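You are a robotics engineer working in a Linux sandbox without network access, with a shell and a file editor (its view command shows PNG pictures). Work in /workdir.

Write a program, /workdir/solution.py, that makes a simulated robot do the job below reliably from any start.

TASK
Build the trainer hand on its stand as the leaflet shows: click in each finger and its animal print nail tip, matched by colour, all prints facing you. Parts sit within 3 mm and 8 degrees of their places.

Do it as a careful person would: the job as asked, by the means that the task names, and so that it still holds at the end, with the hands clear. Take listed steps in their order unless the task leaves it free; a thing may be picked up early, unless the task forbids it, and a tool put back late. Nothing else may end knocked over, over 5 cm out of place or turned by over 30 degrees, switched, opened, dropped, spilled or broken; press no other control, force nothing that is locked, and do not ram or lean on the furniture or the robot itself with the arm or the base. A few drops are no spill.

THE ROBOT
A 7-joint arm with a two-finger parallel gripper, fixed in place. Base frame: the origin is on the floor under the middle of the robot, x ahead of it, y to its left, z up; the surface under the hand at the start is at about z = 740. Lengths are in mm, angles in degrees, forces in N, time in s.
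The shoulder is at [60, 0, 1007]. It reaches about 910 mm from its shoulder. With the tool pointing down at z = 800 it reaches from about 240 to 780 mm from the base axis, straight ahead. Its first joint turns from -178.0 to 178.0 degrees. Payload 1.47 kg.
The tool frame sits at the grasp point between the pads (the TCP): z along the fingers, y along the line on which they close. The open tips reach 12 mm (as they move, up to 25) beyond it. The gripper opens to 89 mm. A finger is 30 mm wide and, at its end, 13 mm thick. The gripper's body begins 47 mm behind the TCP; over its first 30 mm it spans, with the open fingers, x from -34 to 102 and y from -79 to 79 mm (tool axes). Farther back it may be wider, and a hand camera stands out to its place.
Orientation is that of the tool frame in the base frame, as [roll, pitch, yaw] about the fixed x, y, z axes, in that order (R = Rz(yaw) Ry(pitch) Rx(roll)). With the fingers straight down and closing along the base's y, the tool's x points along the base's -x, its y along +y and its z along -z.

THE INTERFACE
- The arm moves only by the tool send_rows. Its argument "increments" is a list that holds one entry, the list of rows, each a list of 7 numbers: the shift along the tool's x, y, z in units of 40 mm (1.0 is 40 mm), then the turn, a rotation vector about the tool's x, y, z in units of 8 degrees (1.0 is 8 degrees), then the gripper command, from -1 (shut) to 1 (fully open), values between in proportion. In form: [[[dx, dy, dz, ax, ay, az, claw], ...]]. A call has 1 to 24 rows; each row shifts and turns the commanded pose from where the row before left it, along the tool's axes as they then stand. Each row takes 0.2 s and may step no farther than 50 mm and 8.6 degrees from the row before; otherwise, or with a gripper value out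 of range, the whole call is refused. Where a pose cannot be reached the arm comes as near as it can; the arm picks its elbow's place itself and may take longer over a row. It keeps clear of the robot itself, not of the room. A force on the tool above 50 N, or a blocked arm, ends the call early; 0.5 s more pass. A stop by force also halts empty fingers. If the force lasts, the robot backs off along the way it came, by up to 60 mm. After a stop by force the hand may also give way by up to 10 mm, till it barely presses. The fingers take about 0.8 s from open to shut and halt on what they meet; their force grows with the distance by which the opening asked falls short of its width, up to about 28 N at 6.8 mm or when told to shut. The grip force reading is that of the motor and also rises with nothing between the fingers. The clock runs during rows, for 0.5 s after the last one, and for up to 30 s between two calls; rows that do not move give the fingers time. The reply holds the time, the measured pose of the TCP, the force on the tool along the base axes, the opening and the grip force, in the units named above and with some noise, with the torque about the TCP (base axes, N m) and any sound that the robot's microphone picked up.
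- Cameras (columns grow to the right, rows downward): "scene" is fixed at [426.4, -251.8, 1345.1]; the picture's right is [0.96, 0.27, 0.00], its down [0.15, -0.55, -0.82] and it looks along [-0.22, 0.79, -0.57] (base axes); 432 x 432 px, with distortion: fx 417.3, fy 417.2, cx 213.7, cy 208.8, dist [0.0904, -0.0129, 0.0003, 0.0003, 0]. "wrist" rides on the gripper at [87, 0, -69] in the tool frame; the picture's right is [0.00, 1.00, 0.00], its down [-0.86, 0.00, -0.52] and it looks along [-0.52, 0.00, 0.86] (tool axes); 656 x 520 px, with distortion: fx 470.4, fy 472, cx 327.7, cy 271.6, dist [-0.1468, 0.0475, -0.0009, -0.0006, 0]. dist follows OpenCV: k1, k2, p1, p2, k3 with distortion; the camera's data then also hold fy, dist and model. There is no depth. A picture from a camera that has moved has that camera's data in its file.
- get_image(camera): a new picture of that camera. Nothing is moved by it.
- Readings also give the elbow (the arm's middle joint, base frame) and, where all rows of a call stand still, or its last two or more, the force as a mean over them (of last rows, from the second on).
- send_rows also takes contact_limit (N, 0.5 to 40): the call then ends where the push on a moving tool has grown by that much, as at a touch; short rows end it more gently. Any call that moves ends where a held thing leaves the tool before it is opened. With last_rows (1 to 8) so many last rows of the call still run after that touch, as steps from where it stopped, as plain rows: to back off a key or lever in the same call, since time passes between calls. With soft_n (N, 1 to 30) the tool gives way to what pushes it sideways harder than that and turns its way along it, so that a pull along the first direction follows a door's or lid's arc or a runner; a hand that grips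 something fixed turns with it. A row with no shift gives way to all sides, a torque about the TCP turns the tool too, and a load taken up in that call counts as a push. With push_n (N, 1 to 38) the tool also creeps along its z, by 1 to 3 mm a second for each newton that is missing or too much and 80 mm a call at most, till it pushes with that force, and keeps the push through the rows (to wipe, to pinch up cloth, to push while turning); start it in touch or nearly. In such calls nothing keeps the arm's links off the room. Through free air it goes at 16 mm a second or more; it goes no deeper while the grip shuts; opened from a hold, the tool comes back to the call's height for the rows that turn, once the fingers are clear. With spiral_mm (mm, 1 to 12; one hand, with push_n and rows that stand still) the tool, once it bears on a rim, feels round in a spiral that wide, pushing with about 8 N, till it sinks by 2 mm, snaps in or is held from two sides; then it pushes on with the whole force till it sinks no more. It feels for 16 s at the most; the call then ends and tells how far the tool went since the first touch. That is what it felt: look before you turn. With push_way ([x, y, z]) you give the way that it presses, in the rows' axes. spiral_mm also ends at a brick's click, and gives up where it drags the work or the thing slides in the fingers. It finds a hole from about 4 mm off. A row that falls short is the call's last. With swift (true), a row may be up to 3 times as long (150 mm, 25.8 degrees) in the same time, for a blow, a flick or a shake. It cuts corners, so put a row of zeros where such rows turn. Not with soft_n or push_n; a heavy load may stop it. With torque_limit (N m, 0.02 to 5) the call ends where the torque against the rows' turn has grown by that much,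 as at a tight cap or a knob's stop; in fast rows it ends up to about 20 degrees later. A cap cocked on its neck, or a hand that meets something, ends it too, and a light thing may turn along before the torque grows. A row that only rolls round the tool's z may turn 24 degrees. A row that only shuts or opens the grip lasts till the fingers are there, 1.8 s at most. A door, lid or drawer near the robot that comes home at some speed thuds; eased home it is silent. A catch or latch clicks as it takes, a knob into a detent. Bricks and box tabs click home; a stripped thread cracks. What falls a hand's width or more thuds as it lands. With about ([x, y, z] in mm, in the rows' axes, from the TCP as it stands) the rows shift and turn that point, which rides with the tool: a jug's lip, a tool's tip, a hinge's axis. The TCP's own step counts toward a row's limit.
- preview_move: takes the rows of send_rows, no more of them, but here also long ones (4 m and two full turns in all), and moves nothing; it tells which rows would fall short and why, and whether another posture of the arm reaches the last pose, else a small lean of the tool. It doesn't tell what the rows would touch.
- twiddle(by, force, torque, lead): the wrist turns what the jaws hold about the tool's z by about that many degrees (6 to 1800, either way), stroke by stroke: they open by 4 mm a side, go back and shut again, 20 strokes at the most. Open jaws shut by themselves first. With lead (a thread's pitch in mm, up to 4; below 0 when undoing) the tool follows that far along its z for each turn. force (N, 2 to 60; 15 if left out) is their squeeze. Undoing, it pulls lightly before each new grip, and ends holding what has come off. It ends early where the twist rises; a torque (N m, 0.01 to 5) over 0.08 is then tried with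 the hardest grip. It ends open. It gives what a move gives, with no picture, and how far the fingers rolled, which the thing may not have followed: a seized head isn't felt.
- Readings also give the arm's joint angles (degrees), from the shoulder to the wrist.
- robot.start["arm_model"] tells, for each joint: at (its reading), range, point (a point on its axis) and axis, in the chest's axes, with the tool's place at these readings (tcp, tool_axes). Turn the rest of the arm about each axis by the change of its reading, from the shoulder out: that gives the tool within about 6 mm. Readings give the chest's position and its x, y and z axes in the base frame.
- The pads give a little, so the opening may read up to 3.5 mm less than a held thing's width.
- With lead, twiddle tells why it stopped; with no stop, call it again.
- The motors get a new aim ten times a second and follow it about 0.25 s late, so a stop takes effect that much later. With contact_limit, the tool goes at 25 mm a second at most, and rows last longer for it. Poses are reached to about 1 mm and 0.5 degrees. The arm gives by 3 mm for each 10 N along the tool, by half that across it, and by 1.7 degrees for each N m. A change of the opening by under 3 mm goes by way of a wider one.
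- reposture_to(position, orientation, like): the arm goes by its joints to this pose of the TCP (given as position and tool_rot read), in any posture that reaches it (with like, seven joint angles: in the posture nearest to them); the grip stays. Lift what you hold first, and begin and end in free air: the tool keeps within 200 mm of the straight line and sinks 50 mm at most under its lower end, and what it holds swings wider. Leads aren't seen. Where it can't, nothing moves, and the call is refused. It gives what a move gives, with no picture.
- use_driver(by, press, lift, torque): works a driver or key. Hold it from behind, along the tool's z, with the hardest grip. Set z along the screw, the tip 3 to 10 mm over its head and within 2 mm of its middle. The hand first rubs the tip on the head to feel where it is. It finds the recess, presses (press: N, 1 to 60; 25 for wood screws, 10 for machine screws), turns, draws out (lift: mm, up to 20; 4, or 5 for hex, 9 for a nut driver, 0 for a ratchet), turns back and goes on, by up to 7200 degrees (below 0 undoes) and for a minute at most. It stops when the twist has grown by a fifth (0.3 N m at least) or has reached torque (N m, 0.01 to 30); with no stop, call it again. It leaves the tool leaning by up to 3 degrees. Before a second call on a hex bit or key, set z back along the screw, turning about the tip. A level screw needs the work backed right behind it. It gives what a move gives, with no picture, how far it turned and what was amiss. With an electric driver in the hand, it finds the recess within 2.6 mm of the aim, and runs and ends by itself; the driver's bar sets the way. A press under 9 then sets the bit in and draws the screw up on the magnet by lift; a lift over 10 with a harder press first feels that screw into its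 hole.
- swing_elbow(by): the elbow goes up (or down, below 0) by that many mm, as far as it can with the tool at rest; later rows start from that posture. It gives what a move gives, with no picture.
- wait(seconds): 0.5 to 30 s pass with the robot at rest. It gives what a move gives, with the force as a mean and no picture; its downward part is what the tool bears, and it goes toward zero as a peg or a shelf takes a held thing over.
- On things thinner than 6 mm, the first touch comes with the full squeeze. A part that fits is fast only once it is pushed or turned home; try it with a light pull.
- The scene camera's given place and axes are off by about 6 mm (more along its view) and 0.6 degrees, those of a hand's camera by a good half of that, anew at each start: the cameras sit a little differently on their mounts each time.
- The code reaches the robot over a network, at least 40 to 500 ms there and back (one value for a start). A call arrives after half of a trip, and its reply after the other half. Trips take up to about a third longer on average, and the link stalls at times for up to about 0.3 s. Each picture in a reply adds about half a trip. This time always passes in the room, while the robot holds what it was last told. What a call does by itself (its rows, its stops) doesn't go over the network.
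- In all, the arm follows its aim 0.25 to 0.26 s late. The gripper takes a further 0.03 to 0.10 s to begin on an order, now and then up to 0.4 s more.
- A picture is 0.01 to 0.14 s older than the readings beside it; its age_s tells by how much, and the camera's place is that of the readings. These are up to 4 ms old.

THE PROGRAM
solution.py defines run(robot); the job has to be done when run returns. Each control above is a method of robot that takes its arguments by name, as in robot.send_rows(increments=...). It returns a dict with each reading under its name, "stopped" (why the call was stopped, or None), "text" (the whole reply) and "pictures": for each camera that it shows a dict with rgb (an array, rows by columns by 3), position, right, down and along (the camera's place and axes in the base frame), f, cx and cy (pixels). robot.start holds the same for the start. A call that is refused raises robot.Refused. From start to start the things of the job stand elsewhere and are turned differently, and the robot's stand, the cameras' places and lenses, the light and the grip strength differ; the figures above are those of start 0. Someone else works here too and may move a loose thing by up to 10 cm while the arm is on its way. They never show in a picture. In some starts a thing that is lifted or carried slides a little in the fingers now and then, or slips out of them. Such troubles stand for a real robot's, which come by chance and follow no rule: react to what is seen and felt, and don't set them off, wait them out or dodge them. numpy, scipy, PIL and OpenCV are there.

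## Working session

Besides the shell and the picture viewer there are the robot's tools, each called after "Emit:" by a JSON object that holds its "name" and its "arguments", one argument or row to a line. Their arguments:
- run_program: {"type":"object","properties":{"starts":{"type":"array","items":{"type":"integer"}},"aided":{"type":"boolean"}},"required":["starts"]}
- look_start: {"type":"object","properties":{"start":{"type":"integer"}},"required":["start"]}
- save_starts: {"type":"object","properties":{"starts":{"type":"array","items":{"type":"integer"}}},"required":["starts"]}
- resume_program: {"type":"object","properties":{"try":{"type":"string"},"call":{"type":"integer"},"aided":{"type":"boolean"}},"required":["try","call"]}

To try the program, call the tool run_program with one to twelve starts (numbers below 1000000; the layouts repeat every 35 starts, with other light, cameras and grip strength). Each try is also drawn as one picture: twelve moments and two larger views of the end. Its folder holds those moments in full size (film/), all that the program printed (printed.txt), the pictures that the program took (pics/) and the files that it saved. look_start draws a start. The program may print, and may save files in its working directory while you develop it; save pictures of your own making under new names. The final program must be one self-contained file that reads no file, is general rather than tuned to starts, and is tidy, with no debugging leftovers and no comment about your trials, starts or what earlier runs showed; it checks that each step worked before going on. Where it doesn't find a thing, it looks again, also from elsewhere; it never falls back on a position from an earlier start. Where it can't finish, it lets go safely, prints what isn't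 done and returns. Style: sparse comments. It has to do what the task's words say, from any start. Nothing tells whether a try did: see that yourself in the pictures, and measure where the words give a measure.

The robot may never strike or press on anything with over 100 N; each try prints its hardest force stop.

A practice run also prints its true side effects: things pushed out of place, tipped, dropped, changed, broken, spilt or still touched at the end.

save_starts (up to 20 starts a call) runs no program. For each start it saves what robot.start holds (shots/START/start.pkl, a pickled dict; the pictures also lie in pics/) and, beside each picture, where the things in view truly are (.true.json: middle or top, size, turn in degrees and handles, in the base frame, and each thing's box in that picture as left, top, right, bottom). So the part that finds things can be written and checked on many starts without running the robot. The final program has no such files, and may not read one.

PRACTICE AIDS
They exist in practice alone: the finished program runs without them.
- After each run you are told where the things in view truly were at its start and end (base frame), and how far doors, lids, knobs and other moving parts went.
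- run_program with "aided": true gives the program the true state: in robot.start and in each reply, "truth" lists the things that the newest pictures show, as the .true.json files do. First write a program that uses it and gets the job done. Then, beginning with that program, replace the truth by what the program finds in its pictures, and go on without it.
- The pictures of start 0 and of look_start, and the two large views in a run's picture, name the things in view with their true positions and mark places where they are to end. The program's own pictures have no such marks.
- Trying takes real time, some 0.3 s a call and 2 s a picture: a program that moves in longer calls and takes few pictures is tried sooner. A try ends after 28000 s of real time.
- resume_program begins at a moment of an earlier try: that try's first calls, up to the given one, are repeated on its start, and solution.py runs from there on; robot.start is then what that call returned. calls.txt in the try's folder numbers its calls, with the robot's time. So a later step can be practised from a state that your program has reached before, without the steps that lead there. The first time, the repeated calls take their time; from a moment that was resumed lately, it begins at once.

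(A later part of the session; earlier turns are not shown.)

```bash
cd /workdir/dev; cat src/d_arm.py
```

```text
# ---------------------------------------------------------------- the arm

OPEN, REACH = 89.0, 722.0


def tip_reach(opening):
    """How far the jaws' tips lie beyond the TCP."""
    return np.sqrt(55 ** 2 - (opening / 2 - 9) ** 2) - 29.8


def hand_boxes(opening):
    """Middles and half sizes of boxes round the hand, in the tool frame; the first four are the jaws."""
    y, z = max(opening, 0) / 2, tip_reach(opening)
    boxes = []
    for a, b in (([-15, y, z - 40], [15, y + 13, z]), ([-19, y, z - 50], [19, y + 24, z - 28]),
                 ([-19, 0, -75], [19, max(y + 35, 58), z - 45])):
        boxes += [(a, b), ([a[0], -b[1], a[2]], [b[0], -a[1], b[2]])]
    boxes += [([-33, -52, -80], [33, 52, -47]), ([-40, -56, -175], [40, 56, -80]), ([70, -18, -105], [110, 18, -62]),
              ([30, -10, -125], [80, 10, -85]), ([-58, -25, -125], [-30, 25, -76])]
    boxes = np.array(boxes, float)
    return boxes.mean(1), (boxes[:, 1] - boxes[:, 0]) / 2


def jaws_mesh(opening):
    """The jaws as they look: a pad on a plate, with a rib and a link behind it."""
    mesh, y, z = Mesh(), max(opening, 0) / 2 + 0.3, tip_reach(opening)
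    for side in (-1, 1):
        mesh.block(0, side * (y + 1.1), 14.7, 1.1, z - 40, z - 1.0, HAND)
        mesh.block(0, side * (y + 4.8), 15.3, 2.6, z - 18, z - 1.45, HAND)
        mesh.block(0, side * (y + 5.6), 15.6, 3.5, z - 40, z - 17.9, HAND, True)
        mesh.block(0, side * (y + 12), 19, 12, z - 50, z - 38, HAND, True)
    return mesh.done(170)


def hand_heights(T, opening):
    """How far each of the hand's boxes is above the table."""
    middle, half = hand_boxes(opening)
    return T[..., 2, :3] @ middle.T - abs(T[..., 2, :3]) @ half.T + T[..., 2, 3:] - TABLE


def hand_gap(T, opening, cloud, most=40):
    """The least distance of the hand from the cloud."""
    middle, half = hand_boxes(opening)
    P = (cloud - T[:3, 3]) @ T[:3, :3]
    P = P[(abs(P - [26, 0, -75]) < np.array([84, 80, 101]) + most).all(1)]
    for m, h in zip(middle, half):
        d = abs(P - m) - h
        most = norm(np.maximum(d[d.max(1) < most], 0), axis=1).min(initial=most)
    return most


class Kinematics:
    def __init__(self, start):
        model, chest, axes = start["arm_model"], np.array(start["chest position"]), np.array(start["chest axes"]).T
        self.at = np.radians(model["at"])
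        self.low, self.high = np.radians(np.array(model["range"]) + [4, -4]).T
        self.low[3], self.high[3] = np.radians([30, 160])
        self.points, self.axes = np.array(model["point"]) @ axes.T + chest, unit(np.array(model["axis"]) @ axes.T)
        tool_axes = Rotation.from_matrix(axes @ np.array(model["tool_axes"]).T).as_matrix()
        self.tool = pose(axes @ model["tcp"] + chest, tool_axes)
        self.skew = np.cross(np.eye(3)[None], self.axes[:, None])
        self.shoulder = self.points[1]

    def forward(self, q):
        """The tool's pose, and a point and the direction of each joint's axis."""
        d = (q - self.at)[:, None, None]
        M = np.tile(np.eye(4), (7, 1, 1))
        M[:, :3, :3] += np.sin(d) * self.skew + (1 - np.cos(d)) * self.skew @ self.skew
        M[:, :3, 3] = self.points - (M[:, :3, :3] @ self.points[..., None])[..., 0]
        for i in range(1, 7):
            M[i] = M[i - 1] @ M[i]
        R = M[:, :3, :3]
        return M[6] @ self.tool, (R @ self.points[..., None])[..., 0] + M[:, :3, 3], (R @ self.axes[..., None])[..., 0]

    def track(self, T, q, rounds=40, relax=4):
        """Joint angles near q that reach T, or None."""
        q = np.clip(q, self.low, self.high)
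        for i in range(rounds):
            tool, points, axes = self.forward(q)
            error = np.r_[(T[:3, 3] - tool[:3, 3]) / 300, np.radians(turn_of(T[:3, :3] @ tool[:3, :3].T))]
            if error @ error < 1e-6 and i >= relax:
                return q
            J = np.vstack([np.cross(axes, tool[:3, 3] - points).T / 300, axes.T])
            pull = -q * [0, 0, 0.3, 0, 0.08, 0, 0] * (i < relax)
            for _ in range(2):
                step = pull + J.T @ np.linalg.solve(J @ J.T + 2e-4 * np.eye(6), error - J @ pull)
                free = ~(((q <= self.low) & (step < 0)) | ((q >= self.high) & (step > 0)))
                if free.all():
                    break
                J, pull = J * free, pull * free
            q = np.clip(q + step * min(1, 0.5 / (abs(step).max() + 1e-9)), self.low, self.high)
        return None

    def wrist(self, T):
        return T[..., :3, 3] - 247 * T[..., :3, 2] - self.shoulder

    def postures(self, T):
        """Easy postures that reach T, the easiest first."""
        if norm(self.wrist(T)) > REACH:
            return []
        azimuth = bearing(self.wrist(T))
        roll = wrap(azimuth - bearing(T[:3, 0] * (1 - T[2, 2]) + T[:3, 2] * T[2, 0]))
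        rolls = [roll] + [roll - np.sign(roll) * 360] * int(abs(roll) > 130)
        found = [self.track(T, np.radians([azimuth, 23, 0, 97, 0, 52, r])) for r in rolls]
        return sorted((q for q in found if q is not None and self.strain(q) < 3), key=self.strain)

    @staticmethod
    def strain(q):
        d = np.degrees(q)
        over = np.maximum([(abs(d[6]) - 150) / 30, (50 - d[3]) / 20, (d[3] - 145) / 15], 0)
        return (d[2] / 50) ** 2 + (d[4] / 70) ** 2 + over @ over

    def stages(self, a, b):
        """Postures on the way from a to b, between which the tool strays little from a straight line."""
        P = np.array([self.forward(q)[0][:3, 3] for q in np.linspace(a, b, 9)])
        if norm(P - np.linspace(P[0], P[-1], 9), axis=1).max() < 130 and P[:, 2].min() > P[[0, -1], 2].min() - 30:
            return [b]
        return self.stages(a, (a + b) / 2) + self.stages((a + b) / 2, b)

    def drawn_in(self, T):
        """T, shifted towards or away from the shoulder until it is well within reach."""
        d = self.wrist(T)
        r = np.hypot(*d[:2])
        near, far = np.sqrt(max(340 ** 2 - d[2] ** 2, 200 ** 2)), np.sqrt(max(680 ** 2 - d[2] ** 2, 200 ** 2))
        return shifted(T, np.r_[d[:2], 0] / r * (np.clip(r, near, far) - r))

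    def links_gap(self, q, cloud):
        """The least distance of the forearm and the wrist from the table and from the cloud."""
        T, points, axes = self.forward(q)
        top, gap = T[:3, 3] - 247 * T[:3, 2], 100
        for a, b, r in ((points[5] - 330 * axes[4], points[5], 75), (points[5], top, 62),
                        (top, T[:3, 3] - 175 * T[:3, 2], 52)):
            P = cloud[cloud[:, 2] > min(a[2], b[2]) - r - 40] - a
            t = np.clip(P @ (b - a) / ((b - a) @ (b - a)), 0, 1)
            gap = min(gap, min(a[2], b[2]) - r - TABLE, norm(P - t[:, None] * (b - a), axis=1).min(initial=200) - r)
        return gap


class Arm:
    def __init__(self, robot):
        self.robot, self.kin, self.mount = robot, Kinematics(robot.start), np.eye(4)
        self.heard = ""
        self.read(robot.start)
        self.take_aim()
        self.width, self.tint = OPEN, None

    def read(self, reply):
        self.reply, self.opening, self.q = reply, reply["opening"], np.radians(reply["joint angles"])
        self.T = pose(reply["position"], Rotation.from_euler("xyz", reply["tool_rot"], degrees=True).as_matrix())
        self.force = np.array(reply.get("mean force", reply["force"]))
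        self.heard += reply.get("heard") or ""
        return reply

    def take_aim(self):
        self.aim = self.T.copy()

    def follow(self, path, **options):
        """Runs through the poses; False if the call was stopped or fell short."""
        for i in range(0, len(path), 24):
            rows = []
            for T in path[i:i + 24]:
                step = untwist(inv(self.aim) @ T) / [40, 40, 40, 8, 8, 8]
                rows.append(step.tolist() + [float(np.clip(2 * self.width / OPEN - 1, -1, 1))])
                self.aim = T
            reply = self.read(self.robot.send_rows(increments=[rows], **options))
            if reply["stopped"] or any(key.startswith("out of reach") for key in reply):
                self.take_aim()
                return False
        if {"push_n", "soft_n"} & set(options):
            self.take_aim()
        return True

    def line(self, T, step=40, rest=0, **options):
        return self.follow(between(self.aim, T, step) + [T] * rest, **options)

    def settle(self, T, within=0.7, tries=4):
        """Goes to a near pose and corrects what the readings show."""
        self.line(T, 8, rest=1)
        for _ in range(tries):
            if distance(self.T, T) < within and angle(self.T, T) < 0.5:
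                break
            self.aim = self.aim @ twist(0.7 * untwist(inv(self.aim) @ self.T))
            self.line(T, 8, rest=1)

    def stay(self, rows, **options):
        return self.follow([self.aim] * rows, **options)

    def grip(self, width, rows=1):
        self.width = width
        self.stay(rows)

    def swing(self, T, q):
        try:
            turned = Rotation.from_matrix(T[:3, :3]).as_euler("xyz", degrees=True)
            self.read(self.robot.reposture_to(position=T[:3, 3].tolist(), orientation=turned.tolist(),
                                              like=np.degrees(q).tolist()))
        except self.robot.Refused:
            return False
        if self.reply["stopped"] or distance(self.T, T) > 3:
            self.take_aim()
            return False
        self.aim = T
        return True

    def gap(self, T, q, cloud, load):
        opening = self.opening if load else self.width
        gap = min(hand_gap(T, opening, cloud), hand_heights(T, opening).min(), self.kin.links_gap(q, cloud))
        if load is not None:
            P = load.cloud[::4] @ T[:3, :3].T + T[:3, 3]
            near = cloud[norm(cloud - P.mean(0), axis=1) < load.mesh.radius + 50]
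            gap = min(gap, P[:, 2].min() - TABLE, cKDTree(near).query(P)[0].min() - 2 if len(near) else 50)
        return gap

    def route(self, goal, cloud, load):
        """Legs to the goal that keep clear of the cloud: (pose, None) is straight, (pose, q) is by the joints."""
        kin, start = self.kin, self.aim
        ends = kin.postures(goal)
        if not ends:
            return None
        first, last = self.gap(start, self.q, cloud, load), self.gap(goal, ends[0], cloud, load)

        def clear(T, q, margin):
            need = min(margin, first + 0.2 * distance(T, start), last + 0.2 * distance(T, goal)) - 3
            return self.gap(T, q, cloud, load) >= need

        def straight(A, B, q):
            margin = 20 if angle(A, B) > 1 or abs(A[2, 3] - B[2, 3]) < 0.9 * distance(A, B) else 7
            for T in between(A, B, 20):
                q = kin.track(T, q, 12, 1)
                if q is None or not clear(T, q, margin):
                    return None
            return q

        def by_joints(q, end, raised):
            stops = [q, *(np.maximum(s - np.radians(up) * np.eye(7)[1], kin.low) for s, up in zip((q, end), raised) if up), end]
            for a, b in zip(stops, stops[1:]):
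                if not all(clear(kin.forward(s)[0], s, 35) for s in np.linspace(a, b, int(abs(b - a).max() / 0.06) + 2)[1:]):
                    return []
            return [s for a, b in zip(stops, stops[1:]) for s in kin.stages(a, b)]

        low = min(start[2, 3], goal[2, 3])
        for raised, lift in product(((0, 0), (0, 12), (12, 12), (0, 25), (25, 25)), (0, 30, 60, 100, 150, 200, 260, 320)):
            A, B = [kin.drawn_in(shifted(T, UP * (low + lift - T[2, 3]))) if low + lift > T[2, 3] + 1 else T
                    for T in (start, goal)]
            q = straight(start, A, self.q)
            if q is None:
                continue
            before, after = [(A, None)] * (A is not start), [(goal, None)] * (B is not goal)
            if angle(A, B) < 50 and not any(raised):
                end = straight(A, B, q)
                end = None if end is None else straight(B, goal, end)
                if end is not None and kin.strain(end) < kin.strain(ends[0]) + 0.4:
                    return before + [(B, None)] + after
            for end in ends:
                above = kin.track(B, end)
                stops = above is not None and straight(B, goal, above) is not None and by_joints(q, above, raised)
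                if stops:
                    return before + [(kin.forward(s)[0], s) for s in stops[:-1]] + [(B, above)] + after
        return None

    def travel(self, goal, cloud, load):
        legs = self.route(goal, cloud, load)
        if legs is None:
            return False
        path = []
        for T, q in legs:
            if q is None:
                path += between(path[-1] if path else self.aim, T, 30 if load else 45)
                continue
            if (path and not self.follow(path)) or not self.swing(T, q):
                return False
            path = []
        return self.follow(path + [goal] * 2)

    def picture(self):
        view = View(self.robot.get_image(camera="wrist")["pictures"]["wrist"], self.opening, self.mount, self.tint)
        self.tint = view.tint
        return view
```

```bash
cd /workdir/dev; cat src/e_bench.py
```

```text
# ---------------------------------------------------------------- what is on the table

ON_TABLE = np.array([3, 3, 0.4, 0.15, 0.15, 4])
IN_SEAT = np.array([1.5, 1.5, 0.8, 1.5, 1.5, 6])
LOOSE = np.array([3, 3, 1.5, 8, 8, 8])
IN_HAND = np.array([3, 1.5, 3, 4, 5, 4])
SQUARE_IN_HAND = np.array([2, 1.2, 3, 2, 3, 0.5])
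MOUNT_DOUBT = np.array([4, 4, 6, 0.5, 0.5, 0.5])
CELL = 5.0


def spun(T, yaw):
    return T @ upright([0, 0, 0], yaw)


def peg_yaw(view, stand):
    """The direction in which the bright top of the stand's peg is longest."""
    xy = np.mgrid[-15:15.1:0.5, -15:15.1:0.5].reshape(2, -1).T
    uv = view.project(np.c_[xy, np.full(len(xy), STAND_PEG - 2)] + stand[:3, 3])
    u, v = np.clip(uv + 0.5, 0, view.size - 1).astype(int).T
    light = view.image[v, u].sum(1)
    dark, bright = np.percentile(light, [40, 90])
    weights = np.clip((light - dark) / (bright - dark + 1) * 4 - 1, 1e-6, 1)
    return bearing(np.linalg.eigh(np.cov(xy.T, aweights=weights))[1][:, 1])


class Bench:
    def __init__(self):
        self.stand = Thing("stand", stand_mesh())
        self.finger_holder = Thing("finger holder", holder_mesh(FINGER_HOLDER))
        self.tip_holder = Thing("tip holder", holder_mesh(TIP_HOLDER))
        self.palm = Thing("palm", palm_mesh(), rolls=(0, 180, 90, 270))
        self.fingers = [Thing(name, finger_mesh(c), c, (0, 180, 60, 300, 120, 240), False)
                        for c, name in enumerate(FINGER_NAMES)]
        self.nails = [Thing(name + " nail tip", nail_mesh(c), c, (0, 180), False) for c, name in enumerate(PRINT_NAMES)]
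        white_last = [YELLOW, ORANGE, GREEN, PINK, WHITE]
        self.things = [self.stand, self.finger_holder, self.tip_holder, self.palm]
        self.things += [self.fingers[c] for c in white_last] + [self.nails[c] for c in white_last]
        self.room, self.ghosts = np.zeros((0, 3)), {}

    def known(self, *but):
        return [t for t in self.things if t.T is not None and t not in but]

    def cloud(self, *but):
        return np.vstack([self.room] + [t.cloud for t in self.known(*but) if not t.held])

    def hazards(self):
        """All that the arm keeps clear of: also the last places of things that have not been found again."""
        return np.vstack([self.cloud()] + [cloud for thing, cloud in self.ghosts.items() if thing.T is None])

    def home(self, part):
        """What the part belongs on, and its pose there in that thing's frame."""
        if part is self.palm:
            return self.stand, pose([0, 0, STAND_TOP])
        if part in self.fingers:
            return self.palm, pose(SOCKETS[part.colour])
        return self.fingers[part.colour], pose(slot_of(part.colour))

    def holes(self, part, yaws=(0,)):
        """The free holes of the part's holder, as (holder, pose)."""
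        holder, pitch = (self.finger_holder, FINGER_PITCH) if part in self.fingers else (self.tip_holder, TIP_PITCH)
        if part is self.palm or holder.T is None:
            return []
        holes = [holder.T @ pose([k * pitch, 0, HOLDER_TOP]) for k in range(-2, 3)]
        others = [t for t in self.known(part) if t.base is holder]
        return [(holder, spun(T, yaw)) for T in holes for yaw in yaws if all(distance(T, t.T) > 10 for t in others)]

    def seats(self, part):
        """The (base, pose) seats that the part may be found in."""
        if part.main == DARK:
            return []
        base, seat = self.home(part)
        yaws = [] if base.T is None or base.held else range(0, 360, 6) if part is self.palm else [0]
        return [(base, spun(base.T @ seat, yaw)) for yaw in yaws] + self.holes(part)

    @staticmethod
    def doubt(thing):
        if thing.held:
            return SQUARE_IN_HAND if thing.held.square else IN_HAND
        return IN_SEAT if thing.base else ON_TABLE if thing.T[2, 2] > 0.999 else LOOSE

    def sights(self, thing, views):
        others = [t for t in self.known(thing) if t.main != DARK or thing.main == DARK]
        sights = [(view, view.unexplained(others)) for view in views]
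        if thing.main == DARK:
            for _, labels in sights:
                labels[(labels <= SKIN) & (labels != WHITE)] = UNKNOWN
        return sights

    def fit(self, thing, views, base, T):
        """Fits the thing from that pose on; gives the share of its edges that were found, and the pose."""
        thing.base, thing.T = base, T
        return refine([(thing, views, self.doubt(thing))], self.known(), (10, 6, 3, 2, 2))[0], thing.T

    def resting_places(self, thing, spots):
        """Each way in which the thing may rest, with the spots where it may: on the table, on a low thing, or leaning."""
        yield from ((rest, spots) for rest in thing.rests)
        lows = [t for t in self.known() if t.main == DARK and thing.main != DARK and len(spots)]
        if lows:
            away = cKDTree(np.vstack([t.cloud[:, :2] for t in lows])).query(spots)[0]
            rests = [rest for rest in thing.rests if rest[2, 2] < 0.9][:2]
            yield from ((shifted(rest, UP * (STAND_TOP + HOLDER_TOP) / 2), spots[away < 5]) for rest in rests)
            for rest, pitch in product(rests, (1, -1, 2, -2)):
                T = pose(R=turn(X, pitch * 600 / (thing.mesh.radius + 5))) @ rest
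                yield shifted(T, -UP * apply(T, thing.mesh.V)[:, 2].min()), spots[away < thing.mesh.radius]

    def locate(self, thing, views, spots):
        """Looks for the thing in its seats and over the spots; True if it is found."""
        thing.put(None)
        sights, fits, top = self.sights(thing, views), [(0, 0, None, None)], 0
        for rest, spots in [(None, spots), *self.resting_places(thing, spots)]:
            lenient = 0.55 if rest is None and thing in self.nails else 1
            options = self.seats(thing) if rest is None else [(None, T) for T in search(thing, rest, spots, sights)]
            scores = likeness(thing, np.array([T for _, T in options]), sights) if options else np.zeros(0)
            top = scores.max(initial=max(top, 0.13 * lenient))
            for k in [k for k in np.argsort(-scores)[:2] if scores[k] > 0.6 * top]:
                share, T = self.fit(thing, views, *options[k])
                score = likeness(thing, T[None], sights)[0]
                fits += [(share + 0.15 * score, share, options[k][0], T)] * int(share > 0.45 * lenient and score > 0.15 * lenient)
            if max(fit[1] for fit in fits) > 0.68:
                break
        _, share, base, T = max(fits, key=lambda fit: fit[0])
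        backwards = share and thing.main == DARK and T[:2, 1] @ T[:2, 3] < 0
        thing.put(spun(T, 180) if backwards else T, base)
        thing.views = list(views)
        return T is not None

    def variants(self, thing, views):
        """Poses that look much like the thing's from afar, or that it may have slid to in the jaws."""
        T = thing.T
        if thing.held:
            P = thing.cloud
            pivot = pose(P[np.argsort(norm(P - UP * (tip_reach(views[0].opening) - 8), axis=1))[:len(P) // 5]].mean(0))
            down, swing = -views[0].tool[2, :3] * [1, 0, 1], unit(np.cross(Y, T[:3, 2]))
            slides = [pose(down * by, turn(Y, tilt)) for by, tilt in product((0, 4, 8), (0, 10, -10, 22, -22))][1:]
            slides += [pose(R=turn(swing, by)) for by in (7, -7, 15, -15) if not thing.held.square]
            return [pivot @ slide @ inv(pivot) @ T for slide in slides]
        if thing.base is self.finger_holder:
            return [spun(T, 180)]
        if thing in self.fingers + self.nails and thing.base is None:
            core, rests = thing.points.mean(0), [thing.lying(roll) for roll in range(0, 360, 30 if thing in self.fingers else 180)]
            rests = [spun(np.eye(4), bearing(T[:, 2]) - bearing(rest[:, 2])) @ rest for rest in rests]
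            return [shifted(rest, apply(T, core) - apply(rest, core)) for rest in rests]
        return []

    def inspect(self, thing, views, variants=False):
        """Refits the thing to the views; gives the share of its edges that they show."""
        if thing.standing and not thing.held:
            thing.T = upright(thing.T[:3, 3], bearing(thing.T[:, 0]))
        options = self.variants(thing, views) if variants else []
        fits = [self.fit(thing, views, thing.base, thing.T)]
        fits += [self.fit(thing, views, thing.base, T) for T in options if not thing.held or fits[0][0] < 0.6]
        merits = [fits[0][0] + 0.04] + [share * (share > 0.5 or not thing.held) for share, _ in fits[1:]]
        best = fits[int(np.argmax(merits))][1]
        share, thing.T = self.fit(thing, views, thing.base, best)
        return share

    def shows(self, thing, view):
        """Whether the view has the thing's colour where it should be."""
        P, N, material = thing.probes[0]
        T = view.parent(thing) @ thing.T
        facing = (unit(apply(T, P)) * (N @ T[:3, :3].T)).sum(1) < -0.3
        found = view.read(view.labels, apply(T, P[facing]))
        return np.mean((found == material[facing]) | ((found == DARK) & (thing.main == WHITE))) > 0.45

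    def gone(self, view):
        """The things in whose place the view shows mostly bare table."""
        labels = view.unexplained([])
        for thing in self.known(*self.nails):
            found = view.read(labels, apply(view.parent(thing), thing.cloud))
            if not thing.held and (found == TOP).sum() > 0.6 * max((found != UNKNOWN).sum(), 0.5 * len(found)):
                yield thing

    def lose(self, thing):
        """Forgets where the thing is, with all that is fast to it or sits on it."""
        self.ghosts.update({t: t.cloud for t in self.known() if not t.held})
        while thing.fast:
            thing = thing.base
        for rider in self.things:
            if rider.base is thing and not rider.fast:
                self.lose(rider)
        if not thing.held:
            thing.put(None)

    def calibrate(self, views):
        """Fits the camera's mount to the jaws in these views and to all that has been seen."""
        jaws = Thing("jaws", views[0].hand)
        jaws.put(np.eye(4), held=True)
        targets = [(t, t.views, self.doubt(t)) for t in self.known() if t.views and t not in self.nails]
        if targets:
            return refine(targets + [(jaws, views[:2], np.full(6, 0.2))], self.known(), (5, 3, 2, 2), MOUNT_DOUBT)
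        view, shifts = views[0], np.mgrid[-10:11, -10:11, -14:15].reshape(3, -1).T
        grey = cv2.GaussianBlur(np.mean([v.image[..., 1] for v in views], 0), (0, 0), 2)
        P, _, normal, _ = outline(view, jaws, [], 6)
        u, v = np.moveaxis(np.clip(view.pixels(P - shifts[:, None]), 0, view.size - 1).astype(int), -1, 0)
        down, right = np.gradient(grey)
        contrast = np.sqrt(abs(right[v, u] * normal[:, 0] + down[v, u] * normal[:, 1])).sum(1)
        view.mount[:] = view.mount @ pose(shifts[contrast.argmax()])
        return refine([(jaws, views, np.full(6, 0.01))], [], (5, 3, 2), MOUNT_DOUBT * [1, 1, 1, 0.01, 0.01, 0.01])


def ground(sights, xy):
    """Which of the places show bare table in some view, and which show something else in any."""
    points = np.c_[xy.reshape(-1, 2), np.full(xy.size // 2, TABLE)]
    found = np.array([view.read(labels, apply(inv(view.T), points)) for view, labels in sights])
    return (found == TOP).any(0).reshape(xy.shape[:-1]), (found != UNKNOWN).any(0).reshape(xy.shape[:-1])


class Table:
    """The table's top as a grid: rows go from the front edge to the back, columns to the left."""

    def __init__(self, views):
        sights = [(view, view.unexplained([])) for view in views]
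        xy = np.moveaxis(np.mgrid[-400:1100:CELL, -300:1200:CELL], 0, -1)
        hull = cv2.convexHull(xy[self.largest(ground(sights, xy)[0])].astype(np.float32))[:, 0]
        sides = np.roll(hull, -1, 0) - hull
        front = sides[np.argmin(hull[:, 0] * sides[:, 1] - hull[:, 1] * sides[:, 0])]
        self.yaw = wrap(bearing(front))
        self.back, self.left = heading(self.yaw + 90)[:2], heading(self.yaw + 180)[:2]
        depth, side = np.mgrid[(hull @ self.back).min():1050:CELL, -700:(hull @ self.left).max():CELL]
        self.xy = depth[..., None] * self.back + side[..., None] * self.left
        self.bare = self.largest(ground(sights, self.xy)[0])
        self.spots = self.xy[cv2.distanceTransform((~self.bare).astype(np.uint8), cv2.DIST_L2, 5) * CELL < 70]

    @staticmethod
    def largest(mask):
        mask = cv2.morphologyEx(mask.astype(np.uint8), cv2.MORPH_OPEN, np.ones((3, 3)))
        _, labels, stats, _ = cv2.connectedComponentsWithStats(mask)
        return labels == 1 + stats[1:, cv2.CC_STAT_AREA].argmax() if len(stats) > 1 else labels < 0

    def obstacles(self, views, things):
        """Points on all that is not kit: it rises behind the last bare place, and a wall ends the table."""
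        bare, seen = ground([(view, view.unexplained(things)) for view in views], self.xy)
        in_view = ground([(view, view.unexplained([])) for view in views], self.xy)[1]
        kit = cKDTree(np.vstack([t.cloud[:, :2] for t in things])).query(self.xy, distance_upper_bound=12)[0] < 12
        taken = ~(self.largest(bare) | kit | (in_view & ~seen))
        taken[:4] = False
        taken = cv2.morphologyEx(taken.astype(np.uint8), cv2.MORPH_OPEN, np.ones((3, 3))) > 0
        rows = np.arange(len(taken))[:, None]
        height = np.minimum(20 + 1.5 * CELL * (rows - np.maximum.accumulate(rows * ~taken)), 270)
        some = np.zeros_like(taken)
        some[::2, ::2] = True
        some &= taken & (norm(self.xy, axis=2) < 1050) & (self.xy[..., 1] > -100)
        rim = some & (cv2.erode(taken.astype(np.uint8), np.ones((5, 5))) == 0)
        points = [np.c_[self.xy[some], TABLE + height[some]]]
        points += [np.c_[self.xy[rim & (height > z)], np.full((rim & (height > z)).sum(), TABLE + z)] for z in range(5, 270, 15)]
        wall = self.xy[0, -1] + np.arange(-300, 700, 25)[:, None] * self.back
        return np.vstack(points + [np.c_[wall, np.full(len(wall), TABLE + z)] for z in range(10, 700, 25)])
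```

```bash
cd /workdir/dev; cat src/f_plan.py
```

```text
# ---------------------------------------------------------------- grasps

HOVER, PLAY, REGRASP = 45.0, 3.5, 5.0


def alike(A, B):
    return distance(A, B) < 8 and angle(A, B) < 13


class Grasp:
    """The tool's pose T in the part's frame, and the part's width there.

    A square grasp lines the part up with the pads; for a touch grasp the jaws come down on what it lies on.
    """

    def __init__(self, T, width, cost):
        self.T, self.width, self.cost = T, width, cost
        self.square = self.touch = False


def grasp_at(part, point, closing, up, tilt, x, depth, cost, align=0):
    """The tool leans by tilt about the closing line; the point lies at x across the jaws, depth behind their tips.

    With align, the closing line turns about up to where the part is narrowest between the pads.
    """
    closing = unit(closing)
    across = unit(np.cross(up, closing))
    R = np.stack([across, closing, np.cross(across, closing)], 1) @ turn(Y, tilt)
    P = part.skin - point
    P = P[(abs(P @ R[:, 0] + x) < 15) & (abs(P @ R[:, 2] - depth + 20) < 20)]
    swings = np.radians(np.arange(-12, 13, 2) if align else [0])[:, None]
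    lines = closing * np.cos(swings) + across * np.sin(swings)
    y = lines @ P.T
    k = np.argmin(np.ptp(y, axis=1) + 1.5 * abs(swings[:, 0]))
    if swings[k]:
        return grasp_at(part, point, lines[k], up, tilt, x, depth, cost, align - 1)
    width = np.ptp(y[k])
    return Grasp(pose(point + R @ [-x, y[k].min() + width / 2, depth - tip_reach(width)], R), width, cost)


def low_grasps(part, rest, point, closing, tilts, cost, offsets=(0,), align=3):
    """Grasps on a lying part, with the jaws' lowest corner just above what it lies on."""
    up, floor, found = rest[2, :3], max(apply(rest, part.mesh.V)[:, 2].min(), TABLE), []
    height = apply(rest, point)[2] - floor
    above = 1.8 * (height > 4)
    below = min(height - above, 12)
    for side, tilt, offset in product((1, -1), tilts, offsets):
        sin, cos = abs(np.sin(np.radians(tilt))), np.cos(np.radians(tilt))
        x = -np.sign(tilt) * max(15 - below / (2 * sin + 1e-6), 0)
        depth = (below - (15 - abs(x)) * sin) / cos
        grasp = grasp_at(part, point, side * closing, up, tilt, x + offset, depth, cost + abs(offset) / 10, align)
        rise = max(floor + above - TABLE - hand_heights(rest @ grasp.T, grasp.width)[:2].min(), 0)
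        grasp.T, grasp.cost, grasp.touch = shifted(grasp.T, up * rise), grasp.cost + 0.5 * rise, not above
        found += [grasp] * int(rise < 0.6 * below and grasp.width < OPEN - 2)
    return found


def top_grasps(bench, part):
    """Grasps that suit the part when it stands."""
    if part is bench.palm:
        point, options = UP * 104, [(tilt, 0, 11) for tilt in (0, 15, -15, 30, -30)]
    elif part in bench.nails:
        point, options = UP * (NAIL_LENGTH - 4), list(product((0, 12, -12), (0, 5, -5), [5]))
    else:
        point = slot_of(part.colour) * [1, 0, 1] + 6 * UP
        options = list(product([0], (0, 5, -5, 9, -9), (3.5, 1))) + list(product((15, -15), (0, 5, -5), [1]))
    found = [grasp_at(part, point, closing, UP, tilt, x, depth, abs(tilt) / 15 + abs(x) / 20 + (depth < 2) / 2)
             for closing in (Y, -Y) for tilt, x, depth in options]
    for grasp in found:
        grasp.square = True
    if part in bench.fingers:
        found += [grasp_at(part, point - 6 * UP, closing, UP, tilt, x, 11, 2 + abs(tilt) / 30 + abs(x) / 15)
                  for closing, tilt, x in product((X, -X, Y, -Y), (0, 15, -15, 30, -30), (0, 6, -6))]
    return found


def lying_grasps(bench, part, rest):
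    """Grasps that suit the pose which the part lies in."""
    up = rest[2, :3]
    level = unit(np.cross(up, UP))
    if part is bench.palm:
        return [grasp for z, cost in ((14, 0), (112, 1))
                for grasp in low_grasps(part, rest, UP * z, level, (0, 20, -20, 30, -30, 40, -40, 50, 58), cost, align=0)]
    if part in bench.nails:
        return [grasp for z, tilts, cost in ((19.5, (44, 48, 51, 54, 57), 0), (11, (0, 15, -15, 30), 0.3))
                for grasp in low_grasps(part, rest, UP * z, level, tilts, cost, align=0)]
    tip = slot_of(part.colour) * [1, 0, 1]
    found = low_grasps(part, rest, tip + 2 * UP, level, (32, 38, 44, 50, 54, 58, 61, 64), 0)
    for point in (tip, np.array([FINGER_BENDS[part.colour][2], 0, tip[2] / 3]), UP * BAND / 2):
        found += low_grasps(part, rest, point, level, (0, 12, -12, 24, -24) + (36, 48) * (point is not tip), 0.3)
    for z in (BAND / 2, -7):
        found += low_grasps(part, rest, UP * z, level, (0, 10, -10), 1, (10, -10))
    dome = tip + UP * (LEDGE - DOME)
    span = dome + UP * FINGER_PEG
    middle = dome + unit(span) * DOME / 2 - span / 2
    span -= up * (span @ up)
    found += low_grasps(part, rest, middle, span, (22, -22, 30, -30, 38, -38, 46, -46), 3, align=0)
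    for swing in (0, 7, -7, 13, -13):
        room = 10.5 - norm(span) / 2 * np.sin(np.radians(abs(swing)))
        found += low_grasps(part, rest, middle, turn(up, swing) @ span, (0, 7, -7, 14, -14), 3 + abs(swing) / 5,
                            (0, room / 2, -room / 2, room, -room), 0)
    return found


class Planner:
    """Finds the grasp and the place for a part's next move: home, or to where it can be gripped anew."""

    def __init__(self, bench, table, arm, part, failed):
        self.bench, self.table, self.kin, self.part, self.failed = bench, table, arm.kin, part, failed
        self.below = shifted(arm.aim, -UP * HOVER)
        self.cloud = bench.cloud(part)

    def in_reach(self, T, grasp, least=0.9):
        """For one or many poses of the part: the tool points down, clears the table and is not too far away."""
        tool = T @ grasp.T
        wrist, heights = self.kin.wrist(tool), hand_heights(tool, grasp.width)
        near = np.maximum(norm(wrist, axis=-1), norm(wrist + UP * HOVER, axis=-1)) < REACH
        tips = heights[..., :2].min(-1) > least - 2 * (grasp.touch & (T[..., 2, 2] < 0.9))
        return near & tips & (heights[..., 2:].min(-1) > least + 3.5) & (tool[..., 2, 2] < -0.2)

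    def effort(self, T, grasp, least=0.9):
        """How awkward it is to hold the part at T by this grasp; infinite if that can't be done."""
        if not self.in_reach(T, grasp, least):
            return np.inf
        tool, opening = T @ grasp.T, min(grasp.width + 2 * PLAY, OPEN)
        above, heights, touch = shifted(tool, UP * HOVER), hand_heights(tool, grasp.width), grasp.touch and T[2, 2] < 0.9
        near, gap = self.cloud[norm(self.cloud - tool[:3, 3], axis=1) < 260], 8
        near = near[near[:, 2] > TABLE + heights[:2].min() + 1.5] if touch else near
        for height in (0, 20, HOVER):
            gap = hand_gap(shifted(tool, UP * height), opening, near, gap)
            if gap < least:
                return np.inf
        if min(hand_gap(shifted(tool, UP * height), grasp.width, near, 5) for height in (70, 100, 130)) < min(gap, 4):
            return np.inf
        own = apply(T, self.part.points)
        if grasp is not self.part.held and min(hand_gap(shifted(tool, UP * z), opening, own) for z in (0, 10, 25, HOVER)) < 0.4:
            return np.inf
        failures = sum(distance(tool, T) < 20 and angle(tool, T) < 16 for T in self.failed)
        for q in self.kin.postures(tool):
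            if self.kin.links_gap(q, self.cloud) > 8 and self.kin.track(above, q, 12, 1) is not None:
                return 0.05 * (8 - gap) ** 2 + 4 * max(2 - gap, 0) + self.kin.strain(q) + failures ** 2
        return np.inf

    def clearings(self, rest):
        """Places on the bare table, well away from all else, for the part to rest as it did, or for the palm to stand."""
        table, part = self.table, self.part
        inland = cv2.distanceTransform(np.pad(table.bare, 1).astype(np.uint8), cv2.DIST_L2, 5)[1:-1, 1:-1] * CELL
        xy, inland = table.xy[table.bare], inland[table.bare] - part.mesh.radius
        room = cKDTree(self.cloud[:, :2]).query(xy)[0] - part.mesh.radius
        merit = np.minimum(room, 60) + 0.3 * np.minimum(inland, 80) - 1e3 * ((room < 15) | (inland < 20))
        merit -= 0.2 * abs(norm(xy - self.kin.shoulder[:2], axis=1) - 490)
        merit -= sum(0.07 * norm(xy - T[:2, 3], axis=1) for T in (rest, self.bench.home(part)[0].T) if T is not None)
        rests = [rest] * int(rest[2, 2] < 0.9) + part.rests[:part is self.bench.palm]
        rests = [shifted(T, -np.r_[apply(T, part.mesh.middle)[:2], apply(T, part.mesh.V)[:, 2].min()]) for T in rests]
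        poses = []
        for _ in range(4):
            if merit.max(initial=-1e3) > -500:
                spot = xy[merit.argmax()]
                merit[norm(xy - spot, axis=1) < 90] = -1e3
                poses += [upright([*spot, TABLE], yaw) @ T for T in rests for yaw in range(0, 360, 30)]
        return [(None, T) for T in poses]

    def plan(self, goals, rest):
        """The moves (grasp, base, pose) that bring the part to a goal; it lies at rest, or lay there and is held."""
        bench, part, held = self.bench, self.part, self.part.held
        grasps = [held] * bool(held) + top_grasps(bench, part) + (lying_grasps(bench, part, rest) if rest[2, 2] < 0.9 else [])
        places = [(part.base, rest)] + bench.holes(part, (0, 180)) + self.clearings(rest)
        first_goal, places = len(places), places + goals
        cost = np.array([grasp.cost for grasp in grasps])
        way = np.array([distance(T, rest) + distance(T, goals[0][1]) for _, T in places]) / 400
        # efforts are guessed, and worked out only along the cheapest way
        poses, least = np.array([T for _, T in places]), [0.1 if grasp is held else 0.9 for grasp in grasps]
        efforts = np.where([self.in_reach(poses, *args) for args in zip(grasps, least)], 0.3, np.inf).T
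        sure, bonus = np.zeros(efforts.shape, bool), np.zeros(efforts.shape)
        bonus[0] = [1.5 * alike(rest @ grasp.T, self.below) for grasp in grasps]
        efforts -= bonus
        if held:
            efforts[0], sure[0] = np.r_[0, cost[1:] + np.inf], True
        while True:
            to_go = np.r_[np.full(first_goal, np.inf), np.zeros(len(goals))]
            for _ in range(5):
                onward = (efforts + (to_go + way)[:, None]).min(0) + cost
                to_go[:first_goal] = (efforts[:first_goal] + onward).min(1) + REGRASP
            if to_go[0] == np.inf:
                return []
            steps, place = [], 0
            while place < first_goal:
                g = (efforts[place] + onward).argmin()
                steps += [(place, g), ((efforts[:, g] + to_go + way).argmin(), g)]
                place = steps[-1][0]
            doubtful = [step for step in steps if not sure[step]]
            if not doubtful:
                return [(grasps[g], *places[place]) for place, g in steps[1::2]]
            place, g = min(doubtful, key=lambda step: step[0] % first_goal)
            efforts[place, g] = self.effort(places[place][1], grasps[g], least[g]) - bonus[place, g]
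            sure[place, g] = True
```

```bash
cd /workdir/dev; cat src/g_job.py
```

```text
# ---------------------------------------------------------------- the job

SURVEY = [(610, 80, 100), (610, 55, 100), (610, 30, 100), (470, 40, 90), (470, 70, 90)]
PEG_PLAY = 6.0
TRIES = 12


class Job:
    def __init__(self, robot):
        self.arm, self.bench, self.table = Arm(robot), Bench(), None
        self.load = self.rest = None
        self.surveys, self.stale = 0, True
        self.part, self.tool = self.bench.palm, None
        self.setbacks, self.failed, self.parked, self.errands = Counter(), [], 0, {}
        self.fingers = [self.bench.fingers[c] for c in (YELLOW, WHITE, PINK, GREEN, ORANGE)]
        self.nails = [self.bench.nails[c] for c in (YELLOW, PINK, WHITE, GREEN, ORANGE)]

    # ------------------------------------------------------------ looking

    def go(self, goal):
        done = self.arm.travel(goal, self.bench.hazards(), self.load)
        self.check_load()
        if not done:
            raise Trouble("the arm did not get there")

    def look_at(self, point, azimuth=None, away=220, elevation=80):
        """A picture of the point, from the first of several places that the arm gets to."""
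        azimuth = bearing(self.arm.kin.shoulder - point) if azimuth is None else azimuth
        for farther, steeper, aside in product((0, 70, 150), (0, 15, 30), (0, 35, -35)):
            goal = looking(point, azimuth + aside, elevation + steeper, away + farther)
            cloud, ends = self.bench.hazards(), self.arm.kin.postures(goal)
            if ends and self.arm.gap(goal, ends[0], cloud, self.load) > 25 and self.arm.route(goal, cloud, self.load):
                self.go(goal)
                return self.arm.picture()
        raise Trouble("there is no place to look from")

    def survey(self):
        """Looks over the whole table, each time from other places, and finds what is not known."""
        arm, bench = self.arm, self.bench
        aside, self.surveys = (0, 9, -9)[self.surveys % 3], self.surveys + 1
        first = self.table is None
        if first or not self.load:
            arm.line(arm.kin.drawn_in(shifted(arm.aim, UP * max(TABLE + 360 - arm.aim[2, 3], 0) * first)))
            arm.width = OPEN
        views = []
        for r, azimuth, elevation in SURVEY:
            point = heading(azimuth + aside) * r + [arm.kin.shoulder[0], 0, TABLE]
            if arm.travel(looking(point, azimuth + aside + 180, elevation, 450), bench.hazards(), self.load):
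                views.append(arm.picture())
            self.check_load()
        if len(views) < 3:
            raise Trouble("the table could not be looked over")
        if first:
            bench.calibrate(views)
        self.table = Table(views)
        large = [thing for thing in bench.things if thing not in bench.nails]
        for thing in large:
            if thing.T is not None and not (thing.held or thing.fast) and bench.inspect(thing, views) < 0.4:
                bench.lose(thing)
        for thing in large:
            if thing.T is None and not thing.fast:
                bench.locate(thing, views, self.table.spots)
            if first and thing is bench.finger_holder:
                bench.calibrate(views)
        if not bench.known():
            raise Trouble("no part of the kit is in sight")
        bench.room = self.table.obstacles(views, [t for t in bench.known() if not t.held])
        self.look_at_stand()
        if first:
            bench.calibrate(views)
        self.find_nails(views)
        self.stale = False

    def look_at_stand(self):
        bench, stand, palm = self.bench, self.bench.stand, self.bench.palm
        if palm.base is stand:
            T = palm.T
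            stand.T = upright(stand.T[:3, 3], bearing(T[:, 0]))
            palm.T = T
        elif stand.T is not None:
            view = self.look_at(apply(stand.T, UP * STAND_PEG))
            self.confirm(stand, view)
            stand.T = upright(stand.T[:3, 3], peg_yaw(view, stand.T))
            stand.views += [view]

    def find_nails(self, views):
        bench, holder = self.bench, self.bench.tip_holder
        lost = [nail for nail in bench.things if nail in bench.nails and nail.T is None and not nail.fast]
        if lost and holder.T is not None:
            view = self.look_at(apply(holder.T, UP * 35), bearing(-holder.T[:, 1]), 260, 55)
            self.confirm(holder, view)
            lost = [nail for nail in lost if not bench.locate(nail, [view], self.table.spots[:0])]
        for nail in lost:
            bench.locate(nail, views, self.table.spots)

    def confirm(self, thing, view, variants=False):
        """Refits the thing to the view, which has to show it."""
        if self.bench.inspect(thing, [view], variants) < 0.27:
            self.give_up_on(thing, f"the {thing.name} is not where it was")

    def give_up_on(self, thing, why):
        """Forgets the thing's place, so that it is looked for anew."""
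        self.bench.lose(thing)
        self.stale = True
        raise Trouble(why)

    def glance(self):
        """A picture from where the arm is, which also tells whether anything in it was moved."""
        view = self.arm.picture()
        for thing in self.bench.gone(view):
            self.give_up_on(thing, f"the {thing.name} was moved")
        return view

    # ------------------------------------------------------------ handling

    def check_load(self):
        if self.load and self.arm.opening < 0.4 * self.load.held.width:
            part, self.load, self.tool = self.load, None, None
            part.put(None)
            self.give_up_on(part, f"the {part.name} slipped out")

    def widest(self, part, tool, grasp):
        """The widest opening round the part that still has room."""
        cloud = self.bench.cloud(part)
        for play in (10, 7, 5):
            if min(hand_gap(shifted(tool, UP * z), grasp.width + 2 * play, cloud) for z in (0, 20, HOVER)) > 4:
                break
        else:
            play = PLAY
        return min(grasp.width + 2 * min(play, 10 - 4 * grasp.touch), OPEN)

    def approach(self, part, grasp, choose):
        """Goes over the part and looks closely, till the grasp then chosen is the one that the hand is over."""
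        home = self.bench.home(part)[0]
        for _ in range(4):
            self.tool = tool = part.T @ grasp.T
            self.arm.width = self.widest(part, tool, grasp)
            self.go(shifted(tool, UP * HOVER))
            self.tool, view = None, self.glance()
            if part.base is home and part is not self.bench.palm:
                self.confirm(home, view)
                self.confirm(part, view)
                part.T = upright(part.T[:3, 3], bearing(home.T[:, 0]))
            else:
                self.confirm(part, view, True)
            grasp, self.tool = choose(), tool
            if grasp is None:
                break
            if alike(tool, part.T @ grasp.T):
                return grasp
        raise Trouble(f"a closer look shows no way to grip the {part.name}")

    def take(self, part, grasp, choose):
        arm, grasp = self.arm, self.approach(part, grasp, choose)
        self.tool = tool = part.T @ grasp.T
        arm.width = opening = self.widest(part, tool, grasp)
        arm.settle(shifted(tool, UP * 30))
        if not arm.line(shifted(tool, UP * (1 + 4 * grasp.touch)), 5, contact_limit=3):
            self.give_up_on(part, f"the jaws met something on their way to the {part.name}")
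        if grasp.touch:
            arm.settle(shifted(tool, UP * 4))
            arm.line(shifted(tool, -UP * 4), 0.7, contact_limit=1.5)
        else:
            arm.settle(tool)
        arm.grip(0, 2)
        if not grasp.width - 4 - 0.04 * grasp.width < arm.opening < grasp.width + 3 or arm.opening < 1:
            arm.grip(opening)
            self.give_up_on(part, f"the jaws missed the {part.name}")
        centred = pose(Y * -(inv(arm.T) @ tool)[1, 3]) @ inv(arm.T) @ part.T
        self.load, self.rest, grasp.T = part, part.T, inv(centred)
        part.put(centred, held=grasp)

    def let_go(self, base):
        """Opens the jaws and draws them off upwards."""
        arm, part = self.arm, self.load
        opening = self.widest(part, arm.T, part.held)
        part.put(arm.T @ part.T, base)
        self.load = self.tool = None
        arm.grip(opening)
        arm.line(shifted(arm.aim, UP * HOVER), 10, 2)
        return arm.picture()

    def pick(self, part, grasp):
        """Lifts the part, or presses it home if it sits in its own seat already."""
        home, seat = self.bench.home(part)
        seated = part.base is home and part is not self.bench.palm
        self.take(part, grasp, lambda: next((move[0] for move in self.moves(part)), None))
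        if seated:
            return self.set_down(home, seat, True)
        self.arm.line(shifted(self.arm.aim, UP * HOVER), 10)
        self.check_load()

    def depth(self, base):
        """How far the held part goes into the base."""
        return 0 if base is None else STAND_PEG - STAND_TOP if base is self.bench.stand else -self.load.mesh.V[:, 2].min()

    def over(self, base, seat, height):
        """The tool's pose with the held part that high over a seat of the base, or of the table."""
        return shifted(base.T @ seat if base else seat, UP * height) @ inv(self.load.T)

    def place(self, base, T):
        """Brings the held part over its place, looks at both and sets it down."""
        arm, bench, part = self.arm, self.bench, self.load
        seat, depth = inv(base.T) @ T if base else T, self.depth(base)
        self.tool = self.over(base, seat, 0)
        self.go(self.over(base, seat, depth + 25))
        view, before = self.glance(), part.T
        edge_on = part in bench.nails and part.held.square
        if not edge_on and bench.inspect(part, [view], True) < 0.3:
            part.T = before
            if base:
                self.failed += [self.tool]
                raise Trouble(f"the {part.name} does not sit well in the jaws")
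        part.held.T, planned, self.tool = inv(part.T), self.tool, None
        if base:
            self.confirm(base, view)
        if distance(planned, self.over(base, seat, 0)) > 6 or angle(planned, self.over(base, seat, 0)) > 6:
            return
        twisted = spun(seat, (0, 12, -12)[self.setbacks[part] % 3])
        if base and part in bench.fingers and not part.held.square:
            seat = twisted if self.planner(part).effort(base.T @ twisted, part.held, 0.1) < np.inf else seat
        self.tool = self.over(base, seat, 0)
        if arm.line(self.over(base, seat, depth + 4), 5, contact_limit=3):
            arm.settle(self.over(base, seat, depth + 3), 0.5)
        self.set_down(base, seat, base is bench.home(part)[0] and part is not bench.palm)

    def press(self, force, rows=4, **options):
        self.arm.stay(rows, push_n=force, push_way=(-self.arm.aim[2, :3]).tolist(), **options)

    def holds(self):
        """Whether the held part resists a light pull."""
        start = self.arm.aim
        held_back = not self.arm.line(shifted(start, UP * 6), 2, contact_limit=1.6)
        self.arm.line(start, 2, 1)
        return held_back

    def set_down(self, base, seat, clicks):
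        """Lowers the held part into the seat; it is pressed till it clicks only if the jaws hold it square."""
        arm, part, depth = self.arm, self.load, self.depth(base)
        loosely = clicks and not part.held.square and part in self.fingers
        end, arm.heard = 4.0 * loosely, ""

        def height():
            return arm.T[2, 3] - self.over(base, seat, end)[2, 3]

        def snapped():
            return "snap" in arm.heard

        free = arm.force[2] < 2.5
        for below in (0,) if loosely else (2, 6):
            free = free and arm.line(self.over(base, seat, end - below), 3, contact_limit=3) and not snapped()
        if loosely and not free:
            arm.line(self.over(base, seat, end), 1.5, contact_limit=8)
        self.check_load()
        if base and ((free and not loosely) or height() > depth + 10):
            self.give_up_on(base, f"the {base.name} was not met where it was seen")
        if base and height() > 2.5 and not (loosely or snapped()):
            self.press(8, 8, **{"spiral_mm": 3} if height() > depth - 2.5 else {})
        if clicks and not loosely and not snapped():
            self.press(14)
        if arm.force[2] > 2.5 and not loosely:
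            self.press(1)
        self.check_load()
        fast = clicks and (snapped() or (not loosely and height() < 2.5 and self.holds()))
        if not fast and (height() > (3 if base else 12) or (clicks and not loosely)):
            self.stale |= part is self.bench.palm
            raise Trouble(f"the {part.name} did not go in")
        view = self.let_go(base)
        if base:
            part.T = base.T @ (self.bench.home(part)[1] if clicks else seat)
        part.fast = fast
        if not (fast and part in self.nails):
            self.confirm(part, view, base is None)

    def back_off(self):
        """Draws the tool up and out of whatever it is in."""
        arm = self.arm
        arm.take_aim()
        if arm.gap(arm.aim, arm.q, self.bench.cloud(), self.load) < 15 or arm.T[2, 3] < TABLE + 300:
            arm.line(shifted(arm.aim, UP * 30), 10)
            arm.line(arm.kin.drawn_in(shifted(arm.aim, UP * 20)), 20)

    # ------------------------------------------------------------ the steps

    def front(self):
        """The yaw at which the prints face the robot across the table's edge."""
        return self.table.yaw + wrap(bearing(self.bench.stand.T[:, 3]) - 90 - self.table.yaw) / 2

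    def in_place(self, part):
        return part.fast or (part is self.bench.palm and part.base is self.bench.stand)

    def planner(self, part):
        return Planner(self.bench, self.table, self.arm, part, self.failed)

    def moves(self, part, goals=None):
        """The moves that bring the part home, or to its holder while its home is not ready."""
        bench = self.bench
        base, seat = bench.home(part)
        if part.T is None or (part is bench.palm and base.T is None):
            return []
        if part is bench.palm and abs(wrap(bearing(base.T[:, 0]) - self.front())) > 90:
            base.T = spun(base.T, 180)
        ready = part is bench.palm or (self.in_place(base) and base.T is not None)
        goals = goals or self.errands.get(part) or ([(base, base.T @ seat)] if ready else bench.holes(part, (0, 180)))
        planner = self.planner(part)
        if part.base is base and part is not bench.palm:
            grasp = min((g for g in top_grasps(bench, part) if g.square), key=lambda g: g.cost + planner.effort(goals[0][1], g))
            return [(grasp, *goals[0])] * int(planner.effort(goals[0][1], grasp) < np.inf)
        return planner.plan(goals, self.rest if part.held else part.T) if goals else []

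    def step(self, parts):
        """Does the next thing towards fitting one of the parts; False if there is no way for any."""
        for part in parts:
            moves = self.moves(part)
            if moves:
                self.part, (grasp, base, T) = part, moves[0]
                self.place(base, T) if part.held else self.pick(part, grasp)
                return True
        return False

    def shut_in(self):
        """The fingers that could not be fetched any more once the palm is on its stand."""
        bench = self.bench
        left = [finger for finger in self.fingers if finger.T is not None and not finger.fast]
        before = [(thing, thing.T, thing.base) for thing in [bench.palm] + left]
        bench.palm.put(upright(apply(bench.stand.T, UP * STAND_TOP), self.front()), bench.stand)
        for _ in range(len(left)):
            finger = next((finger for finger in left if self.moves(finger)), None)
            if finger is None:
                break
            finger.put(bench.palm.T @ bench.home(finger)[1], bench.palm)
            left.remove(finger)
        for thing, T, base in before:
            thing.put(T, base)
        return left

    def make_way(self, part):
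        """Sends a finger that stands in the part's way to another hole; False if that doesn't help."""
        holder = self.bench.finger_holder
        for other in [finger for finger in self.fingers if finger.base is holder and finger is not part]:
            T = other.T
            for _, hole in self.bench.holes(other):
                other.T = hole
                helps, other.T = distance(hole, T) > 10 and self.moves(part), T
                if helps:
                    self.errands = {other: [(holder, hole), (holder, spun(hole, 180))]}
                    return self.step([other])
        return False

    def fetch_first(self):
        """Does the next thing towards standing the shut-in fingers in their holder; False if there is none."""
        self.errands, self.parked = {}, self.parked + 1
        return self.parked < 2 * TRIES and any(self.step([part]) or self.make_way(part) for part in self.shut_in())

    def face_front(self):
        """Turns the stand by the palm, which then goes back to the middle of its play on the peg."""
        arm, bench, stand, palm = self.arm, self.bench, self.bench.stand, self.bench.palm
        self.part, planner = stand, self.planner(palm)
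        by = wrap(self.front() - bearing(stand.T[:, 0]))

        def effort(grasp):
            outward = (spun(palm.T, by / 2) @ grasp.T)[:2, 0] @ unit(palm.T[:2, 3])
            return grasp.cost - 5 * outward + max(planner.effort(spun(palm.T, k * by), grasp) for k in (0, 0.5, 1))

        grasp = min(top_grasps(bench, palm), key=effort)
        if effort(grasp) == np.inf:
            raise Trouble("there is no room to turn the stand")
        self.take(palm, grasp, lambda: grasp)
        axis, start, over = pose(stand.T[:3, 3]), arm.aim, by + np.sign(by) * PEG_PLAY
        ahead = wrap(bearing(self.rest[:, 0]) - bearing(stand.T[:, 0]))
        for yaws in (np.linspace(0, over - ahead, int(abs(over) / 5) + 2), np.linspace(over, by, 4) - ahead):
            if not arm.follow([spun(axis, yaw) @ inv(axis) @ start for yaw in np.r_[yaws, yaws[-1]]]):
                break
        stand.T = spun(stand.T, bearing((arm.T @ palm.T)[:, 0]) - bearing(stand.T[:, 0]))
        self.confirm(palm, self.let_go(stand))

    def check_hand(self):
        """Looks at the hand from the front: each fitted part has to show in its place."""
        bench, palm = self.bench, self.bench.palm
        self.part = palm
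        self.arm.width = OPEN
        view = self.look_at(apply(palm.T, [-10, 0, 130]), bearing(palm.T[:, 1]), 280, 45)
        self.confirm(palm, view)
        for part in self.fingers + self.nails:
            if part.fast and not bench.shows(part, view):
                part.fast, self.part = False, part
                self.give_up_on(part, f"the {part.name} does not show in its place")

    def advance(self):
        """Does the next thing that is to be done; False when nothing is left that can be done."""
        bench, palm = self.bench, self.bench.palm
        todo = [[part for part in parts if not self.in_place(part) and self.setbacks[part] < TRIES
                 and (part is palm or self.in_place(bench.home(part)[0]))] for parts in ([palm], self.fingers, self.nails)]
        parts = next((parts for parts in todo if parts), [])
        if self.stale:
            self.survey()
        elif self.load:
            if self.setbacks[self.load] >= TRIES or not self.step([self.load]):
                self.put_down()
        elif parts == [palm] and bench.stand.T is not None and self.fetch_first():
            pass
        elif self.in_place(palm) and self.askew() and self.setbacks[bench.stand] < 3:
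            self.face_front()
        elif not parts:
            if self.in_place(palm):
                self.check_hand()
            return False
        elif not self.step(parts):
            self.setbacks.update(parts * 2)
            self.stale = True
        return True

    def askew(self):
        built = any(finger.fast for finger in self.fingers)
        return abs(wrap(self.front() - bearing(self.bench.stand.T[:, 0]))) > (30 if built else 12)

    def put_down(self):
        """Puts the held part into its holder or on a free place."""
        self.part = part = self.load
        self.setbacks[part] += 1
        moves = self.moves(part, self.bench.holes(part, (0, 180)) + self.planner(part).clearings(self.rest))
        if moves and self.setbacks[part] < 2 * TRIES:
            return self.place(*moves[0][1:])
        self.arm.line(shifted(self.arm.aim, UP * (TABLE - self.arm.aim[2, 3])), 10, contact_limit=3)
        self.let_go(None)
        self.give_up_on(part, f"the {part.name} was put down where the arm was")

    def build(self):
        for _ in range(30 * TRIES):
            try:
                if not self.advance():
                    break
            except Trouble as trouble:
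                print("Setback:", trouble)
                self.setbacks[self.part] += 1
                self.failed += [self.tool] * (self.tool is not None)
                self.tool, self.errands = None, {}
                self.back_off()
            if self.setbacks[self.part] > 3 * TRIES:
                break
        self.back_off()
        left = [part.name for part in [self.bench.palm] + self.fingers + self.nails if not self.in_place(part)]
        print("Not fitted: " + ", ".join(left) if left else "The hand is built.")


def run(robot):
    Job(robot).build()
```

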